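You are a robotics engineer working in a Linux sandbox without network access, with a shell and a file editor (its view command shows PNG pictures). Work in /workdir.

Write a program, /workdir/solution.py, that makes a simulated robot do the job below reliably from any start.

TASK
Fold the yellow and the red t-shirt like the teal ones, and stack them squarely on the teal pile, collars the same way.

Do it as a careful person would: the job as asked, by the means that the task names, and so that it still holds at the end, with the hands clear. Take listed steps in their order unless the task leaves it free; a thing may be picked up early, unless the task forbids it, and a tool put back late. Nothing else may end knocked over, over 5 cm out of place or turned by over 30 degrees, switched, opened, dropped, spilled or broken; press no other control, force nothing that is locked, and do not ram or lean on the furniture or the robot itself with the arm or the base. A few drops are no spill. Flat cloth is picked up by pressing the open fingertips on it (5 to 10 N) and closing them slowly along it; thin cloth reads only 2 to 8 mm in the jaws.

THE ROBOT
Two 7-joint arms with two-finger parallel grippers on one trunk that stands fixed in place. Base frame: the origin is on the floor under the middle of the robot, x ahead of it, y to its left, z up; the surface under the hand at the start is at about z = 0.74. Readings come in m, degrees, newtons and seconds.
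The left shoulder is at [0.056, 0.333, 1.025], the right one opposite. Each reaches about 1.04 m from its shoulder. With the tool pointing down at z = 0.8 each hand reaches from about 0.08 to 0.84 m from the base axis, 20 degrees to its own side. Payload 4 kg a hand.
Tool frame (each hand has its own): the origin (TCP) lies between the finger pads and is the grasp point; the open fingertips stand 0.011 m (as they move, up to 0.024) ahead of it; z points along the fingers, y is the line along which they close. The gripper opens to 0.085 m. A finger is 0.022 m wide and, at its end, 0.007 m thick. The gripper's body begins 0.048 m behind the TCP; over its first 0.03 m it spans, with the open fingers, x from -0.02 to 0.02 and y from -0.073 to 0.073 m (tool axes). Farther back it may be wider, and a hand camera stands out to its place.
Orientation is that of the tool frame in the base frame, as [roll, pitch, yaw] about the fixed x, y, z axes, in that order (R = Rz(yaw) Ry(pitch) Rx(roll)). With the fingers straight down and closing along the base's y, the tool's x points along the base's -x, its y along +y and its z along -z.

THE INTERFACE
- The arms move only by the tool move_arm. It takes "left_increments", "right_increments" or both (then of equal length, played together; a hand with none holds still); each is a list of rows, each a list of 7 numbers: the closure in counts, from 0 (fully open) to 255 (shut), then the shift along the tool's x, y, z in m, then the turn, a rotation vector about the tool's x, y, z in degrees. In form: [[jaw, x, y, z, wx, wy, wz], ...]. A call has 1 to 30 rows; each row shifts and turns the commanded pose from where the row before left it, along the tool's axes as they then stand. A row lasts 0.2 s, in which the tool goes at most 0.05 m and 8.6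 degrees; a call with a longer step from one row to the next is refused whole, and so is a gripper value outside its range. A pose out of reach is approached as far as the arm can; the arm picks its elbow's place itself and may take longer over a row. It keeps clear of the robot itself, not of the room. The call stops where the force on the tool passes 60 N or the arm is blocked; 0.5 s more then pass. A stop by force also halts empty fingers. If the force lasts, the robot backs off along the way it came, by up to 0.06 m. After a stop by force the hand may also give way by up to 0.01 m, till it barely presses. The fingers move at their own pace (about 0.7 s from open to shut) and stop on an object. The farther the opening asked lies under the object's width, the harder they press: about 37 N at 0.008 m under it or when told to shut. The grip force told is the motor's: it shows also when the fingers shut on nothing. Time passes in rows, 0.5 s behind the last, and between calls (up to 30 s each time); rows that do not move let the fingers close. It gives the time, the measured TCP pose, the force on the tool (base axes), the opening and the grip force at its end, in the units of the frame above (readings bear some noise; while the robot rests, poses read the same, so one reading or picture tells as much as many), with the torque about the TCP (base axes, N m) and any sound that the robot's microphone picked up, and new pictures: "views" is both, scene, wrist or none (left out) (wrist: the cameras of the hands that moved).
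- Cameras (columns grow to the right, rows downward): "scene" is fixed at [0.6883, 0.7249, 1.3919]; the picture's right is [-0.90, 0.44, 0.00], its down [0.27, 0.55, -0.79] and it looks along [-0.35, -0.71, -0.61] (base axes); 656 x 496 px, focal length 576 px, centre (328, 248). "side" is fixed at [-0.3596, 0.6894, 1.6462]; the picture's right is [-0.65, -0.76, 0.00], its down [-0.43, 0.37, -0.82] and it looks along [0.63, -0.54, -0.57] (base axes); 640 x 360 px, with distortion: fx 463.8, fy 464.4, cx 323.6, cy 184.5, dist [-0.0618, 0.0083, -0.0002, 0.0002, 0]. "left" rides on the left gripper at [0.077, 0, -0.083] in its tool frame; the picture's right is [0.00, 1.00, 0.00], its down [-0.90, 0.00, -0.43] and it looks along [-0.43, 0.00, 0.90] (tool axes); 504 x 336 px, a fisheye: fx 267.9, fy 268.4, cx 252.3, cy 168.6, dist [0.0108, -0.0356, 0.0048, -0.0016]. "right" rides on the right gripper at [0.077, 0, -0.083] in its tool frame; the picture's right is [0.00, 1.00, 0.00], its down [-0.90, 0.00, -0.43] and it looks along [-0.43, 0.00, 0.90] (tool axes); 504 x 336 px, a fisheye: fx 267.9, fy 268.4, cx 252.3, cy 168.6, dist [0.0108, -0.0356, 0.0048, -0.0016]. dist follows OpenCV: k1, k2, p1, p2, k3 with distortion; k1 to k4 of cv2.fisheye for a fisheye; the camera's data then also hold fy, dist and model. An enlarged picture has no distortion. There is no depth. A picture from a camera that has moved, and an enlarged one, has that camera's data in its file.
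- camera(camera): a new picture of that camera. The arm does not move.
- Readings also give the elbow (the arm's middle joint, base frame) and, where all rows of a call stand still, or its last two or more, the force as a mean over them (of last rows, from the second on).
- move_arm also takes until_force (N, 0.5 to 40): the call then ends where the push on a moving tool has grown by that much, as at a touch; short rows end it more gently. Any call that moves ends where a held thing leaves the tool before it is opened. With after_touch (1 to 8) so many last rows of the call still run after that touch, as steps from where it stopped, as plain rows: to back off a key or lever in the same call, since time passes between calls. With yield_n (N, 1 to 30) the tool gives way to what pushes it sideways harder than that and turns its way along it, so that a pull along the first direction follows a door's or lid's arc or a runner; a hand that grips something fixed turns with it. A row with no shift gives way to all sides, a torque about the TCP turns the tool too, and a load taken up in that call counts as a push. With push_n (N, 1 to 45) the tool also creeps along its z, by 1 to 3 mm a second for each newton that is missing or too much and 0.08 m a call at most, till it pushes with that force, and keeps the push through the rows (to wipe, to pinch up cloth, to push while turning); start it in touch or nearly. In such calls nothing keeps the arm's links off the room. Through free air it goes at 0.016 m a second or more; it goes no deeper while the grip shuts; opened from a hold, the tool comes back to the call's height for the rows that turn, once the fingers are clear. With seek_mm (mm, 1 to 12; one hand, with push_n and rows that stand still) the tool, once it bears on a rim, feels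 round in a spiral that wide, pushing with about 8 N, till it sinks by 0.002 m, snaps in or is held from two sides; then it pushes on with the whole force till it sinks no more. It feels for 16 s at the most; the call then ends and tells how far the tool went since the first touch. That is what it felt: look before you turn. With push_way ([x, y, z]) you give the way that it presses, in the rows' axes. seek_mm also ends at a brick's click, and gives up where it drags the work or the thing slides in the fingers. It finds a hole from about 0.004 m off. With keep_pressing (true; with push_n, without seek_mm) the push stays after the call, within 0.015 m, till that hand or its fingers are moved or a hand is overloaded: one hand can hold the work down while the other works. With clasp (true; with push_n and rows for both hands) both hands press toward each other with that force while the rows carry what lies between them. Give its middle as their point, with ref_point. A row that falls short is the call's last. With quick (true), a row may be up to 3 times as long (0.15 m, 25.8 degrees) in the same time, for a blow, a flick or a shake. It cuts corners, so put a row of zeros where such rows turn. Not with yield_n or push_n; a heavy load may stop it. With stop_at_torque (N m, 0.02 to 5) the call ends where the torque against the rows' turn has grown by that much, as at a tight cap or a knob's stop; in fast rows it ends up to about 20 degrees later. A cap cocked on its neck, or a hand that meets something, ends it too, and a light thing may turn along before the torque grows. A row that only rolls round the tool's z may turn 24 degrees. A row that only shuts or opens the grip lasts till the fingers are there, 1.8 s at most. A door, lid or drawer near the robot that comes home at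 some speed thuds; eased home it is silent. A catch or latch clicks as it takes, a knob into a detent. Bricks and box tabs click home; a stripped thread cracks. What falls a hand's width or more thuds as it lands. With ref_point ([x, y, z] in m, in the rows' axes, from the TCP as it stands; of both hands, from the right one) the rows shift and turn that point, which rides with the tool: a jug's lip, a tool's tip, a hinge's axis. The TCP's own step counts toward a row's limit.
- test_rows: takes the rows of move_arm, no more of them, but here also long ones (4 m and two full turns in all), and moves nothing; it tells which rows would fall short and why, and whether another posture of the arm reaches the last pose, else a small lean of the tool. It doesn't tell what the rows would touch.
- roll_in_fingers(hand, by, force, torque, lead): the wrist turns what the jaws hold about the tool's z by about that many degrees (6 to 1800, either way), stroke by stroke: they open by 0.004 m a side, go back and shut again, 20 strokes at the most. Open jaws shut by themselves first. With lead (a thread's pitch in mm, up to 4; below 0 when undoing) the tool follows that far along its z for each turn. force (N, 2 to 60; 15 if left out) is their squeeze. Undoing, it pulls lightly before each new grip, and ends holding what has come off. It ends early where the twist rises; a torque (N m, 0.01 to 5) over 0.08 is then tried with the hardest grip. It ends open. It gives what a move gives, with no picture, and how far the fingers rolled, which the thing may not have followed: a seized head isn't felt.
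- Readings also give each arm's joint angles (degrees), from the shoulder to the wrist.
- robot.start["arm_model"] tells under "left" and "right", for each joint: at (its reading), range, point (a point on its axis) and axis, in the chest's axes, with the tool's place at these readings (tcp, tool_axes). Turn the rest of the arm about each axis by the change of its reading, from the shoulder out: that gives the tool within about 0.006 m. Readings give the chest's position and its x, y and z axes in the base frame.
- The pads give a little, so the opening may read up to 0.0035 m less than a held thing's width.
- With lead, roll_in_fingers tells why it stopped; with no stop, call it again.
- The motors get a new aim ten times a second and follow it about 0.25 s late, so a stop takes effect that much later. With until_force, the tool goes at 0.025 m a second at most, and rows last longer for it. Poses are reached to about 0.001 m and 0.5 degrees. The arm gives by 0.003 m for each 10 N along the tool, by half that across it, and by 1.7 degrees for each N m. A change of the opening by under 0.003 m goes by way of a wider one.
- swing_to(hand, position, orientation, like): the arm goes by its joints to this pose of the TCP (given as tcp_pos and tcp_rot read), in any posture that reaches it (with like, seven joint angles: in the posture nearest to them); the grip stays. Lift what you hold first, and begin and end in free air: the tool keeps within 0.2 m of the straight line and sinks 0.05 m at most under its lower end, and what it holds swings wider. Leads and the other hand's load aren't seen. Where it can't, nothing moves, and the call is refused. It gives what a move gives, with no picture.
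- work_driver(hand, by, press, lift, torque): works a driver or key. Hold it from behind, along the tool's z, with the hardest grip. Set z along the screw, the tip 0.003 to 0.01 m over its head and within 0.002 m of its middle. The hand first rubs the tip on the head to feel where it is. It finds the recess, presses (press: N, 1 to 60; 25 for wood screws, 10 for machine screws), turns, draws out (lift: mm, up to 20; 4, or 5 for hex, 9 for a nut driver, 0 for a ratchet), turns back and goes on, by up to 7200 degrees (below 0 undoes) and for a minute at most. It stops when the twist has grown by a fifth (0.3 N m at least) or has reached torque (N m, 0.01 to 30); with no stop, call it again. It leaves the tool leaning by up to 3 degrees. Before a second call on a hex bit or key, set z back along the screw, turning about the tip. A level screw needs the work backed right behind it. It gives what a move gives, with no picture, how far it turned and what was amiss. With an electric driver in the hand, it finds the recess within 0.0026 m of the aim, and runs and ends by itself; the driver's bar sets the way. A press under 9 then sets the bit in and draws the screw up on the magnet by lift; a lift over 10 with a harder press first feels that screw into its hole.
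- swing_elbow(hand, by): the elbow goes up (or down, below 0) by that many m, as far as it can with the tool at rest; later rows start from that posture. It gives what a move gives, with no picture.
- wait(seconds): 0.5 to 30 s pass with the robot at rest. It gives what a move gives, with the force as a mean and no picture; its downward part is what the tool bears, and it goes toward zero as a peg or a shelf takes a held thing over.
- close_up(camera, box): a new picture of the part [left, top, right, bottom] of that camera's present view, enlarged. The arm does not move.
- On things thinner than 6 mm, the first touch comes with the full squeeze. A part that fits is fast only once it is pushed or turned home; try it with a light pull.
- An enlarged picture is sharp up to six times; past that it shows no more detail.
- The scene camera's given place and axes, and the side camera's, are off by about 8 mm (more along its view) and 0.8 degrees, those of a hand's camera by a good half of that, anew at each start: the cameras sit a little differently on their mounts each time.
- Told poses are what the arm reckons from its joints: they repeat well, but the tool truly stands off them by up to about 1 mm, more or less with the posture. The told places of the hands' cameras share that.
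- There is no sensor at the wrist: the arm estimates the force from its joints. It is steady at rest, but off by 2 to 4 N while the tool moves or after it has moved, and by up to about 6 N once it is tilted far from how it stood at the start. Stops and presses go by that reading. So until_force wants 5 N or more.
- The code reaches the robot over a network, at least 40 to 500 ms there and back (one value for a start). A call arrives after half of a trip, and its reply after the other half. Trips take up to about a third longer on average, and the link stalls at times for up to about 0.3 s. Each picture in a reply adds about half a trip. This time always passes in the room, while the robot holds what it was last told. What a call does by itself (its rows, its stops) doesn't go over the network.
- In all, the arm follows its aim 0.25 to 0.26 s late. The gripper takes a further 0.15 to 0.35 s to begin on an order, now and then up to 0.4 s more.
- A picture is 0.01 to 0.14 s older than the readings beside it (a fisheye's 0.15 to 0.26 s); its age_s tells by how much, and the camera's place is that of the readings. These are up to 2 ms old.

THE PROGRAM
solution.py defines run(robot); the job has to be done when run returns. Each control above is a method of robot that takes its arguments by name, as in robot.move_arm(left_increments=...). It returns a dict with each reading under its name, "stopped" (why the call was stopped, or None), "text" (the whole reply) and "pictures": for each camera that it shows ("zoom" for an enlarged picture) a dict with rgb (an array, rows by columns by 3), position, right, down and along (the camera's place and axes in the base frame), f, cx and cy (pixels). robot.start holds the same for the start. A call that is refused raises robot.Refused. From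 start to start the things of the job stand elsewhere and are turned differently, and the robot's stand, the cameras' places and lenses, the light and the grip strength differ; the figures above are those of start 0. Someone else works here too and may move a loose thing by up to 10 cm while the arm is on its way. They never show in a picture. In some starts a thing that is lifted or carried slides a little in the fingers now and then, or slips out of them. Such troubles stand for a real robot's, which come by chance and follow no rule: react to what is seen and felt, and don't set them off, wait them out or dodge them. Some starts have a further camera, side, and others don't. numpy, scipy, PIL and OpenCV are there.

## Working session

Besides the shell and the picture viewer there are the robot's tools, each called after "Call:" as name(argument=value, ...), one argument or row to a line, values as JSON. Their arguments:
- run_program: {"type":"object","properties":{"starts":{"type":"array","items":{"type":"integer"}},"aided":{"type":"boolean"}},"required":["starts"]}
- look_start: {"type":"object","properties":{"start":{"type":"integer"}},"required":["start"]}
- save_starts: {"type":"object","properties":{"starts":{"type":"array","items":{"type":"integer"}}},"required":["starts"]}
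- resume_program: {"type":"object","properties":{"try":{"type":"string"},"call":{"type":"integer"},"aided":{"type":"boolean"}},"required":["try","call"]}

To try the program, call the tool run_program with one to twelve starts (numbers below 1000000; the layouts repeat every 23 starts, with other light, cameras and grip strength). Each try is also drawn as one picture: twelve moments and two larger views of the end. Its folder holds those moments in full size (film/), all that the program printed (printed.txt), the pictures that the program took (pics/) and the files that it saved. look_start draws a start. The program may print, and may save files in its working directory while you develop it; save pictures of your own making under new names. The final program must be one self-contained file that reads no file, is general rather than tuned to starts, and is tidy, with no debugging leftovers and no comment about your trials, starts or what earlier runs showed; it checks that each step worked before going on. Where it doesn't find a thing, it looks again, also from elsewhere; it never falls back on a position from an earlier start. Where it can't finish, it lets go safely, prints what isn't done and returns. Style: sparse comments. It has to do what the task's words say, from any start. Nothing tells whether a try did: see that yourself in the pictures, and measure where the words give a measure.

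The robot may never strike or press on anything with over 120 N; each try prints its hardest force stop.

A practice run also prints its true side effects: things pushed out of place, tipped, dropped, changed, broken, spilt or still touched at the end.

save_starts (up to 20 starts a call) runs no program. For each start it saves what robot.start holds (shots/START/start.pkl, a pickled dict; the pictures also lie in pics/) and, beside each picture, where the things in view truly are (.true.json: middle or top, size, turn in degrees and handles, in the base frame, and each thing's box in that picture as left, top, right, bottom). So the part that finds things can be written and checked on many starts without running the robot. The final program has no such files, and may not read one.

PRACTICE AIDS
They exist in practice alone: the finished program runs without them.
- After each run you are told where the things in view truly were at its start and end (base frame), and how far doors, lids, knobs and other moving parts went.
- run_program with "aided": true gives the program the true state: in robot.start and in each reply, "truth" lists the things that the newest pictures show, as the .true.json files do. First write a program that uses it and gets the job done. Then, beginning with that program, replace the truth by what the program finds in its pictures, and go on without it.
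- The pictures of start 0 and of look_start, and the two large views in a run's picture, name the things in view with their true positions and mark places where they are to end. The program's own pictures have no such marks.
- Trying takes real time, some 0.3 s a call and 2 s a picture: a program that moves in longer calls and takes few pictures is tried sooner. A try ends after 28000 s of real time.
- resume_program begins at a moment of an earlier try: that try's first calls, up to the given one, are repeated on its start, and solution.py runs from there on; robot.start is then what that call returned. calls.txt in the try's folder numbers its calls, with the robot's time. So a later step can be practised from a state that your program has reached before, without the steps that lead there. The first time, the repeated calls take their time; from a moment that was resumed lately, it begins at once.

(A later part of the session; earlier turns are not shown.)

View /workdir/tmp/m.png

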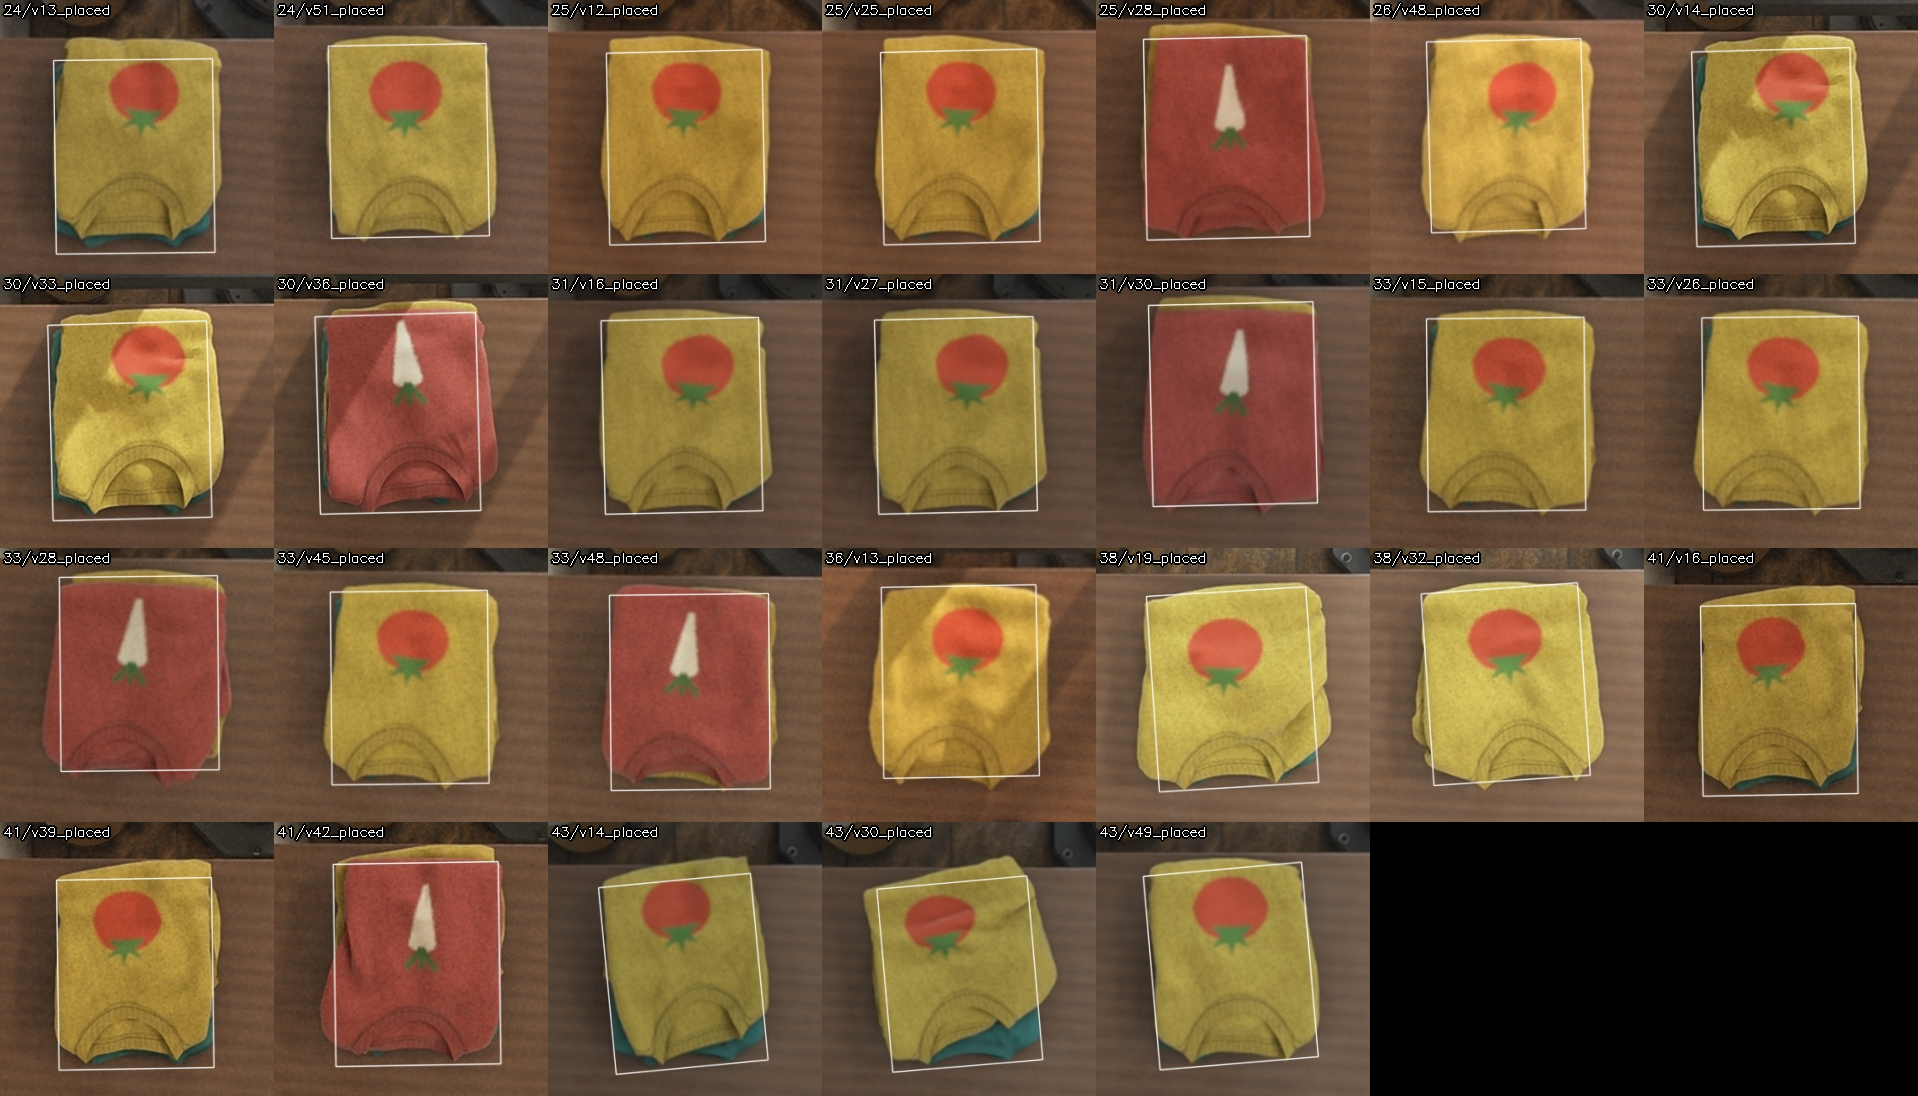

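```bash
cd /workdir && wc -l src/*.py && cat src/d_job.py
```

```text
  249 src/a_arms.py
  181 src/b_eyes.py
  170 src/c_shapes.py
  487 src/d_job.py
   50 src/dev.py
 1137 total
class Job:
    def __init__(self, robot):
        self.arms = Arms(robot)
        DEV.arms = self.arms  # DEV
        self.eyes = Eyes(robot, self.arms)
        self.near = self.front = self.centre = None
        self.pile = self.pile_home = self.length = self.width = self.bounds = None
        self.teal_height = 0.04
        self.stacked = []
        self.amiss = dict.fromkeys(COLOURS, "it is not folded")

    @property
    def top(self):
        return self.teal_height + 0.022 * len(self.stacked)

    @property
    def edge_height(self):
        """The height at which the top shirt is widest."""
        return self.teal_height + (-0.012, 0.008, 0.024)[len(self.stacked)]

    def survey(self):
        """Finds the pile and a free place to work at, and feels the heights of both."""
        arms, eyes = self.arms, self.eyes
        for forward in (0.47, 0.38):
            if arms.swing({h: way((forward, 0.33 * SIDE[h]), 0.33, 0, (0, 0)) for h in HANDS}):
                break
        teal = eyes.search("teal")
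        outer = max((eyes.search(colour) for colour in COLOURS), key=lambda heap: heap.high[1])
        eyes.calibrate(LEFT, outer.colour, outer.centre)
        eyes.calibrate(RIGHT, "teal", teal.centre)
        self.pile = Box(eyes.look("teal", teal.low, teal.high, height=self.edge_height))
        DEV.show("pile", self.pile.patch, centre=self.pile.centre, size=np.array([self.pile.length, self.pile.width]))  # DEV
        self.length, self.width = self.pile.length, self.pile.width
        self.bounds = Frame(self.pile.centre, self.pile.angle).bounds(self.pile.patch)
        DEV.say("bounds", self.bounds)  # DEV
        self.near = self.pile.patch.low[0] - 0.01
        self.front = max(self.near + 0.03, 0.3)
        arms.table += self.feel((self.near + 0.15, self.pile.patch.high[1] + 0.18))
        self.teal_height = self.feel(self.pile.centre)
        self.bring_pile_within_reach()
        self.centre = eyes.middle = np.array(
            [self.near + 0.22, max(min(0, outer.high[1] - 0.27), self.pile.patch.high[1] + 0.33)])
        DEV.say("survey", arms.table, self.teal_height, self.centre)  # DEV

    def find_pile(self, shift=0):
        last = self.pile
        low, high = last.patch.low + [0, shift], last.patch.high + [0, shift]
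        seen = Box(self.eyes.look(("teal", *self.stacked), low, high, height=self.edge_height), last.angle)
        if not self.stacked or np.linalg.norm(seen.centre - last.centre) > 0.02 or abs(seen.angle - last.angle) > 8:
            self.pile = seen
        DEV.show("pile", seen.patch, centre=seen.centre, angle=seen.angle, size=np.array([seen.length, seen.width]))  # DEV

    def push_pile(self, goal_y):
        """Slides the pile sideways by its lowest shirt."""
        for _ in range(3):
            pile, shift = self.pile, goal_y - self.pile.centre[1]
            if abs(shift) < 0.02:
                return
            ahead = np.array([0, np.sign(shift)])
            edge = pile.centre - (self.width / 2 + 0.015) * ahead
            self.arms.travel({RIGHT: way(edge - 0.03 * ahead, 0.17, pile.angle + 90, (0, -22 * (shift < 0)), OPEN)})
            self.arms.move({RIGHT: way(height=0.04)}, {RIGHT: way(height=0.005), "rows": 2})
            for share in (0.1, 0.4, 0.7, 1) * bool(self.stacked):  # DEV
                self.arms.move({RIGHT: way(edge + [0, share * shift]), "rows": 6})  # DEV
                DEV.snap(self.eyes.robot, "push", self.arms.at(RIGHT) + 0.05 * ahead, 0.78, 0.14)  # DEV
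                DEV.say("push", self.arms.at(RIGHT), self.arms.state["right_contact_force"], [(t["centre"], t.get("tilt")) for t in DEV.truth.values()])  # DEV
            self.arms.move({RIGHT: way(edge + [0, shift]), "rows": 20}, {"rows": 1},
                           {RIGHT: way(edge + [0, shift] - 0.04 * ahead)}, {RIGHT: way(height=0.17)})
            self.find_pile(shift)
        raise Mishap("the pile does not slide")

    def bring_pile_within_reach(self):
        shoulder = self.arms.shoulder[LEFT][:2]
        if np.linalg.norm(self.pile.centre - shoulder) > 0.935:
            if self.pile_home is None:
                self.pile_home = self.pile.centre[1]
            self.push_pile(shoulder[1] - np.sqrt(0.88 ** 2 - (self.pile.centre - shoulder)[0] ** 2))

    def touch(self, hand, spot, start, heading, gap):
        """Lowers the fingertips from a given height until they press."""
        self.arms.travel({hand: way(spot, max(start + 0.06, 0.14), heading, (0, 0), gap)})
        self.arms.move({hand: way(height=start)})
        self.arms.move({hand: way(height=-0.03), "rows": min(int(start / 0.005) + 6, 30)}, until_force=7)
        return self.arms.way[hand][2]

    def feel(self, spot):
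        height = self.touch(RIGHT, spot, 0.09, 0, 0)
        self.arms.move({RIGHT: way(height=0.15)})
        return height

    def look(self, colour, around=None):
        if around is None:
            return self.eyes.look(colour, (self.front - 0.04, self.centre[1]), self.centre)
        return self.eyes.look(colour, around - 0.11, around + 0.11, height=0.012)

    def stance(self, grips, turn=0, advance=0):
        middle = np.mean([edge for edge, _ in grips.values()], axis=0)
        stance = {}
        for hand, (edge, inward) in grips.items():
            distance = 2 * np.linalg.norm(edge - middle)
            away = unit(edge - middle) * (distance < 0.3)
            stance[hand] = (self.arms.heading_for(hand, edge, edge + advance * inward, inward, turn, away),
                            -away * np.interp(distance, (0.14, 0.22), (10, 0)))
        return stance

    def clearance(self, points):
        """How near these points come to the pile."""
        offsets = Frame(self.pile.centre, self.pile.angle).local(np.array(points))
        return (abs(offsets) - [self.length / 2, self.width / 2]).max(axis=1).min()

    def pinch(self, grips, stance, bite=0.03, floor=0, least=0.0018):
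        """One finger presses on the cloth while the other sweeps its edge against it."""
        arms, gap = self.arms, bite + 0.018
        if self.clearance([edge for edge, _ in grips.values()]) < 0.04:
            raise Mishap("the cloth lies too near the pile")
        arms.travel({h: way(edge + inward * (bite - gap / 2), 0.1, *stance[h], gap)
                     for h, (edge, inward) in grips.items()})
        # A stretched arm is softer and has to aim lower.
        press = {h: np.interp(np.linalg.norm(arms.at(h) - arms.shoulder[h][:2]), (0.5, 0.75), (0, 0.002)) for h in grips}
        loose = dict(grips)
        for deeper in (0, 0.012):
            if deeper:
                arms.move(*({h: way(edge + inward * (reach - gap / 2), height, gap=gap)
                             for h, (edge, inward) in loose.items()} | {"rows": 2}
                            for reach, height in ((bite, 0.004), (bite, 0.03), (bite + deeper, 0.03))))
            shut = {h: way(edge + inward * (bite + deeper - 0.002), gap=0) for h, (edge, inward) in loose.items()}
            arms.move(*({h: way(height=floor + height - press[h]) for h in loose} for height in (0.025, 0, 0)),
                      {**shut, "rows": 6}, {"rows": 2})
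            DEV.say("pinch", *[arms.state[h + "_gripper_width"] * 1000 for h in loose])  # DEV
            loose = {h: grip for h, grip in loose.items() if not arms.holds(h, least)}
            if not loose:
                break
        self.check_hold(grips)

    def check_hold(self, hands):
        if not all(map(self.arms.holds, hands)):
            raise Mishap("the cloth is not in the fingers")

    def lay_down(self, place):
        """Lays down what still hangs from the hands, drawing it out from side to side."""
        arms = self.arms
        low = [h for h in HANDS if arms.way[h][6] > 0 or not arms.holds(h) or arms.way[h][2] < 0.17]
        if low:
            arms.move({**{h: way(gap=max(arms.way[h][6], 0.04)) for h in low}, "rows": 3},
                      {h: way(height=max(arms.way[h][2], 0.2)) for h in low})
        if not low:
            shift = place - (arms.at(LEFT) + arms.at(RIGHT)) / 2
            arms.move({h: way(height=0.42) for h in HANDS}, {h: way(arms.at(h) + shift) for h in HANDS},
                      {h: way(height=0.08) for h in HANDS}, {**{h: way(gap=0.04) for h in HANDS}, "rows": 3},
                      {h: way(height=0.2) for h in HANDS})
        elif len(low) == 1:
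            hand, other = HANDS if RIGHT in low else HANDS[::-1]
            sideways = np.array([0, SIDE[hand]])
            arms.move({hand: way(height=0.4), other: way(arms.at(other) - 0.1 * sideways, 0.4)},
                      {hand: way(height=0.55), other: way((0.45, self.centre[1] - 0.5 * SIDE[hand]), 0.3, 0, (0, 0))})
            arms.move({hand: way(place - 0.15 * sideways, 0.5, 0, (0, 0))},
                      {hand: way(place + [0, 0.04] + 0.18 * sideways, 0.01)},
                      {hand: way(gap=0.04), "rows": 3}, {hand: way(height=0.15)})

    def let_go(self):
        try:
            self.lay_down(self.centre)
        except Mishap:
            for hand in HANDS:
                for step in (way(gap=0.05), way(height=max(self.arms.way[hand][2], 0.2))):
                    with contextlib.suppress(Mishap):
                        self.arms.move({hand: step, "rows": 3})

    def shove(self, start, goal, turn):
        """Slides and turns cloth under the open fingertips."""
        arms = self.arms
        hand = min(HANDS, key=lambda h: max(np.linalg.norm(p - arms.shoulder[h][:2]) for p in (start, goal)))
        heading = bearing(start - arms.shoulder[hand][:2]) - turn / 3
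        height = self.touch(hand, start, 0.05, heading, OPEN)
        aside = [{hand: way((start[0], goal[1]))}] if abs(goal[1] - start[1]) > 0.2 else []
        DEV.say("shove at", height)  # DEV
        arms.move({hand: way(height=np.clip(0.008, height - 0.009, height - 0.001))}, *aside,
                  {hand: way(goal, heading=heading + turn), "rows": 3}, {"rows": 1}, {hand: way(height=0.13)})

    def take_off(self, patch, place):
        """Picks a shirt off the pile by its top layer."""
        inner = patch.points[::7][patch.depth(patch.points[::7]) > 0.025]
        spot = max(inner, key=lambda point: self.clearance([point]), default=patch.centre)
        if self.clearance([spot]) < 0.06:
            spot = patch.points[np.argmax(patch.depth(patch.points))]
        DEV.show("takeoff", patch, [(spot, (0, 0))])  # DEV
        self.touch(RIGHT, spot, self.top + 0.05, 0, 0.04)
        self.arms.move({RIGHT: way(gap=0), "rows": 6}, {"rows": 2})
        DEV.say("takeoff", self.arms.state["right_gripper_width"])  # DEV
        self.check_hold([RIGHT])
        self.arms.move({RIGHT: way(height=0.3), "rows": 10})
        self.lay_down(place)

    @staticmethod
    def share_out(grips):
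        """Gives the grip that is farther left or ahead to the left hand."""
        return dict(zip(HANDS, sorted(grips, key=lambda grip: -grip[0] @ toward(75))))

    def lay(self, patch, grips, flip=False, depth=None):
        """Lifts the cloth by two points and draws it out over the table; depth is how far it will hang."""
        arms, grips = self.arms, self.share_out(grips)
        DEV.show("side" if depth else "lay", patch, grips.values(), flip=flip)  # DEV
        between = grips[LEFT][0] - grips[RIGHT][0]
        outward = ((patch.centre - grips[LEFT][0]) @ across(between) > 0) != flip
        line = toward(90 if depth or outward else 102)
        travel = across(line) * (-1 if outward else 1)
        if depth:
            end, hang = np.array([self.front + (depth if outward else 0.02), self.centre[1]]), depth + 0.03
        else:
            end, hang = self.centre + ([0.26, 0] if outward else [-0.14, -0.06]), 0.46
        turn = wrap(bearing(line) - bearing(between))
        stance = self.stance(grips, turn)
        self.pinch(grips, stance, 0.03 if depth else 0.035)

        def both(span, back, height, gap=KEEP):
            return {h: way(end - back * travel + SIDE[h] * span / 2 * line, height, stance[h][0] + turn,
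                           -SIDE[h] * line * np.linalg.norm(stance[h][1]), gap) for h in HANDS}

        span = np.linalg.norm(arms.at(LEFT) - arms.at(RIGHT))
        arms.move({h: way(height=0.09) for h in HANDS}, both(span - 0.015, 0.75 * hang, hang))
        arms.move(both(0.58, 0.75 * hang, hang), until_force=5)
        span = np.linalg.norm(arms.at(LEFT) - arms.at(RIGHT)) - 0.008
        self.check_hold(HANDS)
        end[1] = max(end[1], self.pile.patch.high[1] + 0.12 + span / 2)
        DEV.say("span", span)  # DEV
        arms.move(both(span, hang + 0.01, hang), both(span, 0.035, 0.04), both(span, 0, 0.008))
        self.check_hold(HANDS)
        arms.move({**both(span, 0, 0.008, 0.035), "rows": 2}, {"rows": 1}, both(span, -0.035, 0.02), both(span, -0.04, 0.11))
        return [end + SIDE[h] * span / 2 * line for h in HANDS]

    def lay_by_side(self, shirt, sign, flip):
        hem = shirt.hem_corner(sign)[0] + 0.016
        outward = np.clip(shirt.edge(sign, 0.35) - 0.16, 0.022, 0.036)
        edges = (hem, sign * shirt.edge(sign, hem)), shirt.shoulder(sign) + [-0.018, sign * outward]
        grips = [(shirt.place(edge), -sign * shirt.side) for edge in edges]
        return self.lay(shirt.patch, grips, flip, SHOULDER[1] + SLEEVE_TIP[1])

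    def open_further(self, patch, held):
        if held:
            corners = patch.far_corners(*held)
            if np.linalg.norm(held[0] - held[1]) > 0.43:
                # Held by opposite corners, the cloth lies doubled; two neighbouring ones open it.
                corners = max(zip(held, corners), key=lambda pair: abs((pair[1] - pair[0])[0]))
            if np.linalg.norm(corners[0] - corners[1]) > 0.15:
                return self.lay(patch, map(patch.grip, corners))
        ends = patch.diameter()
        askew = wrap(90 - bearing(ends[0] - ends[1]), 180)
        if abs(askew) > 50 or np.linalg.norm(patch.centre - self.centre) > 0.1:
            return self.shove(patch.centre, self.centre, askew)
        return self.lay(patch, map(patch.grip, ends))

    def spread(self, colour):
        """Lays the shirt face down and crosswise; returns it with the side whose sleeve lies flat."""
        held, by_side, flipped, stuck = None, False, False, False
        for attempt in range(24):
            self.check_time()
            patch = self.look(colour)
            shirt, face_up = Shirt(patch), patch.shows_print()
            DEV.say("fit", shirt.angle, shirt.cover, shirt.spill, *[x for g in (1, -1) for x in (shirt.side_support(g), shirt.sleeve_tip(g))])  # DEV
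            sides = [sign for sign in (1, -1) if shirt.side_is_open(sign)]
            if by_side:
                free = -int(np.sign(shirt.local(held[0])[1]))
                DEV.say("misfit", shirt.misfit(free) * 1000, "loop", shirt.tuck(-free), "up", face_up)  # DEV
                flat = shirt.misfit(free) < np.interp(attempt, (7, 20), (0.0078, 0.011))
                # A sleeve that is tucked far under would stick out of the fold.
                folds_in = flipped or shirt.tuck(-free) > np.interp(attempt, (9, 22), (0.171, 0.15))
                if flat and folds_in and not face_up:
                    return Shirt(patch, shirt, [-free]), free
                if shirt.cover > 0.85 and shirt.spill < 0.04:
                    sides = [free]
            try:
                by_side, flipped = False, face_up
                flipped = flipped or DEV.start in (24, 26, 30, 31, 36)  # DEV
                if self.clearance(patch.outline) < -0.01 or self.clearance([patch.centre]) < 0.09:
                    held = self.take_off(patch, self.centre)
                elif stuck or self.clearance(patch.outline) < 0.04:
                    held = self.shove(patch.centre, self.centre + [0, 0.04], 35 * stuck)
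                elif sides:
                    held = self.lay_by_side(shirt, max(sides, key=lambda sign: shirt.side_support(sign).sum()), flipped)
                    by_side = True
                else:
                    held = self.open_further(patch, held)
                stuck = False
            except Mishap as mishap:
                DEV.say("MISHAP", mishap)  # DEV
                held, stuck = None, not all(self.arms.way[h][2] > 0.17 and self.arms.way[h][6] == 0 for h in HANDS)
                self.let_go()
        raise Mishap("it does not come to lie flat")

    def fold(self, grips, bite=0.03, drift=0):
        """Carries edges over in an arc. A grip is an edge, its way in, its distance to the fold and its landing height."""
        arms, grips = self.arms, self.share_out(grips)
        edges = {h: grip[:2] for h, grip in grips.items()}
        stance = self.stance(edges, advance=sum(grip[2] for grip in grips.values()))
        self.pinch(edges, stance, bite)
        arc, wipe, lift = [{}, {}, {}, {}], {}, {}
        for hand, (edge, inward, flap, landing) in grips.items():
            start, goal = arms.at(hand), edge + (2 * flap - 0.012) * inward - drift
            distance = np.linalg.norm(goal - start)
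            slant = np.interp(goal[0] + 0.2 * inward[0], (0.12, 0.28), (5, 35))
            for step, share, rise, lean in zip(arc, (0.16, 0.5, 0.83, 1), (0.26, 0.39, 0.26, 0), (0, 0.43, 0.86, 1)):
                step[hand] = way(start + share * (goal - start), max(0.014 + rise * distance, landing),
                                 lean=stance[hand][1] - lean * slant * inward)
            wipe[hand], lift[hand] = way(goal + 0.035 * inward, landing + 0.012), way(goal + 0.045 * inward, 0.12)
        arms.move(*arc)
        self.check_hold(HANDS)
        arms.move({**{h: way(gap=0.03) for h in grips}, "rows": 2}, {"rows": 2}, wipe, lift)

    def fold_side(self, cloth, sign, sleeve, lines, landing):
        """Folds a side in by the hem and the sleeve, along a line given by its distance at these two."""
        hem = cloth.end(-1, sign * (cloth.edge(sign, 0.03) - 0.02)).clip(-0.015, 0.015) + 0.017
        points = (hem, sign * cloth.edge(sign, hem)), sleeve
        grips = [(cloth.place(point), -sign * cloth.side, abs(point[1]) - line, height)
                 for point, line, height in zip(points, lines, (0.014, landing))]
        DEV.show("fold", cloth.patch, [g[:2] for g in grips], [cloth.place(np.c_[[0, 0.4], sign * np.array(lines)])], flaps=np.array([g[2] for g in grips]), lines_=np.array(lines), collar=cloth.collar(), sign=sign, frame=np.append(cloth.origin, cloth.angle))  # DEV
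        self.fold(grips)
        box = Box(self.look(cloth.colour), cloth.angle)
        DEV.say("folded", box.width, box.length, box.overhang, "collar", box.collar(), *[box.edge(g, np.arange(0.02, 0.39, 0.06)) - g * box.collar() for g in (sign, -sign)])  # DEV
        return box

    def fold_sides(self, shirt, sign):
        """The second sleeve was held and lies tucked under; it is taken doubled."""
        # The hem's flaps open a little in the air, so the strip tapers toward it.
        widths = self.width + np.array([-0.012, 0.016])
        neck = sign * np.clip(shirt.collar(), -0.012, 0.012)
        box = self.fold_side(shirt, sign, shirt.sleeve_tip(sign), widths / 2 + [0, neck], 0.016)
        lengths = np.arange(0.04, 0.39, 0.02)
        lines = widths - np.polyval(np.polyfit(lengths, box.edge(sign, lengths), 1), (0.02, 0.36))
        lines += np.clip((widths[1] / 2 - sign * box.collar() - lines[1]) / 2, -0.006, 0.006)
        box = self.fold_side(box, -sign, (0.355, -sign * box.edge(-sign, 0.355)), lines, 0.028)
        DEV.show("strip", box.patch)  # DEV
        if abs(box.width - self.width) > 0.02 or abs(box.collar()) > 0.02 or box.overhang > 0.025:
            raise Mishap("the sides are folded askew")
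        return box

    def turn(self, strip, goal, angle):
        """Swings the strip round under the open fingertips of both hands."""
        arms, turn = self.arms, wrap(angle - strip.angle)
        arm = {h: 0.14 * SIDE[h] * np.sign(strip.along[1]) for h in HANDS}
        heading = {h: arms.heading_for(h, strip.centre + arm[h] * strip.along, goal + arm[h] * toward(angle),
                                       strip.side, turn) for h in HANDS}

        def both(share, height):
            middle, along = strip.centre + share * (goal - strip.centre), toward(strip.angle + share * turn)
            return {h: way(middle + arm[h] * along, height, heading[h] + share * turn, (0, 0), OPEN) for h in HANDS}

        arms.travel(both(0, 0.12))
        arms.move(both(0, 0.035), {**both(0, 0.002), "rows": 3}, {"rows": 2})
        arms.move(*(both(share, 0.002) for share in np.linspace(0, 1, 15)[1:]), {"rows": 2}, both(1, 0.12))
        return Box(self.look(strip.colour, None), angle)

    def fold_in_half(self, strip):
        collar_side = np.sign(strip.along[1])
        y = np.clip(0.11 * collar_side, self.pile.patch.high[1] + 0.23, self.centre[1] + 0.085)
        strip = self.turn(strip, np.array([max(0.525, self.near + 0.21), y]), self.pile.angle + 180 - 20 * collar_side)
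        offsets = np.array([sign * (strip.edge(sign, 0.025) - 0.019) for sign in (1, -1)])
        hems = (strip.end(-1, offsets) + np.maximum(strip.end(-1, offsets), strip.end(-1, offsets / 4))) / 2
        grips = [(strip.place((hem, offset)), strip.along, (strip.length - hem - 0.013) / 2, 0.022)
                 for hem, offset in zip(hems, offsets)]
        DEV.show("turned", strip.patch, [g[:2] for g in grips], size=np.array([strip.length, strip.width, strip.overhang, strip.collar()]), angle=strip.angle)  # DEV
        if strip.length < 0.39 or abs(strip.width - self.width) > 0.03:
            raise Mishap("the strip did not turn as a whole")
        self.fold(grips, 0.036, -0.007 * strip.side)
        packet = Box(self.look(strip.colour, strip.place((0.32, 0))), strip.angle)
        DEV.show("carry", packet.patch, size=np.array([packet.length, packet.width, packet.overhang]))  # DEV
        if abs(packet.length - self.length) > 0.03 or packet.overhang > 0.025:
            raise Mishap("the cross fold is askew")
        return packet

    def carry(self, packet):
        """Lifts the packet by the corners of its cross fold and turns it over onto the pile."""
        arms, pile = self.arms, Frame(self.pile.centre, self.pile.angle - 2)
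        path = np.array([(0.131, 0.27), (0.131, 0.218), (0.101, 0.193), (0.029, 0.122), (-0.037, 0.055), (-0.062, 0.02)])
        # A folded shirt is thinner at the collar than at the fold.
        path[:, 1] += self.teal_height + len(self.stacked) * np.array([0.028, 0.009, 0.009, 0.014, 0.022, 0.024])
        offsets = {h: -SIDE[h] * (packet.edge(-SIDE[h], 0.025) - 0.022) for h in HANDS}
        ends = {h: packet.end(-1, offsets[h]) for h in HANDS}

        def both(point, gap=KEEP):
            return {h: way(pile.place((point[0], -offsets[h])), point[1] - 0.01 * SIDE[h] * point[1], pile.angle - 90,
                           gap=gap) for h in HANDS}

        slant = next((a for a in range(40, 60, 2) if not any(
            arms.strain(LEFT, both(point)[LEFT][:3] + [0, 0, arms.table], -a * pile.side) for point in path)), 60)
        leans = {LEFT: slant, RIGHT: -10}
        DEV.say("slant", slant)  # DEV
        self.pinch({h: (packet.place((ends[h], offsets[h])), packet.along) for h in HANDS},
                   {h: (wrap(packet.angle + 90), leans[h] * packet.side + 5 * packet.along) for h in HANDS},
                   0.038, 0.002, 0.005)
        over_pile = both(path[0])
        for hand in HANDS:
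            over_pile[hand][4:6] = -leans[hand] * pile.side
        arms.move({h: way(arms.at(h) + 0.055 * packet.along, 0.135) for h in HANDS},
                  {h: way(arms.at(h) + 0.13 * packet.along, *over_pile[h][2:4]) for h in HANDS}, over_pile, {"rows": 2})
        arms.raise_elbow(RIGHT)
        self.check_hold(HANDS)
        DEV.snap(self.eyes.robot, "hang", pile.place((0.11, 0)), arms.table + self.top + 0.13)  # DEV
        arms.move(*map(both, path[1:]))
        arms.move({**both(path[-1] + [-0.015, 0.002], 0.035), "rows": 3},
                  *map(both, path[-1] + [(-0.04, 0.004), (-0.04, 0.07), (0.055, 0.14)]))

    def pat(self, packet):
        for point in ((0.018, 0.028), (0.018, -0.028), (0.12, 0), (0.16, 0)):
            self.touch(RIGHT, packet.place(point), self.top + 0.01, packet.angle, OPEN)
            self.arms.move({RIGHT: way(height=self.top + 0.07)})

    def topmost(self):
        patch = self.eyes.look(self.stacked[-1], self.pile.patch.low, self.pile.patch.high, height=self.edge_height)
        box, pile = Box(patch, self.pile.angle), self.pile  # DEV
        DEV.show("placed", patch, lines=[Frame(pile.centre, pile.angle).place(np.array([(-1, 1), (-1, -1), (1, -1), (1, 1)]) * [self.length / 2, self.width / 2])], size=np.array([box.length, box.width, box.overhang]), off=(Frame(pile.centre, pile.angle).bounds(patch) - self.bounds).ravel(), turn=box.angle - pile.angle, collar=box.collar_on_top()[0], pile=np.append(pile.centre, pile.angle))  # DEV
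        return Box(patch, self.pile.angle)

    def faults(self, packet, slack):
        pile = Frame(self.pile.centre, self.pile.angle)
        misses = pile.bounds(packet.patch) - self.bounds
        whole = pile.bounds(packet.patch.view.find(("teal", *self.stacked))) - self.bounds
        collar, clearness = packet.collar_on_top()
        checks = {"its size is off": abs(misses[1] - misses[0]).max() > 0.022 * slack,
                  "its edges are off the pile's": max(abs(misses).max(), abs(whole).max() - 0.012) > 0.02 * slack,
                  "it lies askew": abs(packet.angle - pile.angle) > 6 * slack,
                  "a part sticks out": packet.overhang > 0.014 * slack,
                  "its collar is out of place": max(abs(collar[1]), (packet.length - collar[0]) / 2) > 0.02 * slack,
                  "its collar does not show": clearness < 0.25 / slack or not packet.patch.shows_print()}
        return ", ".join(fault for fault, found in checks.items() if found)

    def check_pile(self):
        """Makes sure that the pile is where it is expected, and sets aside a shirt that was upset on it."""
        self.find_pile()
        if self.stacked:
            packet = self.topmost()
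            if self.faults(packet, 1.5):
                DEV.say("UPSET", self.faults(packet, 1.5))  # DEV
                self.amiss[self.stacked.pop()] = "it was upset"
                self.take_off(packet.patch, self.pile.centre + [0.3, 0.08])
                self.find_pile()
        self.bring_pile_within_reach()

    def stack(self, colour, slack):
        if colour in self.stacked:
            self.stacked.remove(colour)
        packet = self.fold_in_half(self.fold_sides(*self.spread(colour)))
        self.check_pile()
        self.carry(Box(self.look(colour, packet.centre), packet.angle))
        self.stacked.append(colour)
        packet = self.topmost()
        if not self.faults(packet, 1.3 * slack):
            self.pat(packet)
            packet = self.topmost()
        DEV.snap(self.eyes.robot, "end", self.pile.centre, self.arms.table + self.top, 0.16)  # DEV
        if self.faults(packet, slack):
            raise Mishap(self.faults(packet, slack))

    def check_time(self):
        if self.arms.state["time"] > TIME_LIMIT:
            raise Mishap("time is up")

    def work(self):
        """A shirt that does not come out neatly is shaken out and folded anew."""
        failures = dict.fromkeys(COLOURS, 0)
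        while self.amiss and sum(failures.values()) < 12 and self.arms.state["time"] < TIME_LIMIT - 600:
            colour = next(iter(self.amiss))
            try:
                self.stack(colour, np.interp(failures[colour], (1, 4), (1, 1.25)))
                del self.amiss[colour]
            except Mishap as mishap:
                DEV.say("MISHAP!", mishap)  # DEV
                self.amiss[colour] = mishap
                failures[colour] += 1
                self.let_go()


def run(robot):
    robot = DEV.wrap(robot)  # DEV
    job = Job(robot)
    try:
        job.survey()
        job.work()
        if job.pile_home is not None:
            job.push_pile(job.pile_home)
            DEV.snap(robot, "end", job.pile.centre, job.arms.table + job.top, 0.16)  # DEV
    except Mishap as mishap:
        print(f"The job is not finished: {mishap}.")
        job.let_go()
    except Exception:  # DEV
        DEV.say(traceback.format_exc())  # DEV
    for colour, trouble in job.amiss.items():
        print(f"The {colour} t-shirt is not neatly on the pile: {trouble}.")
```

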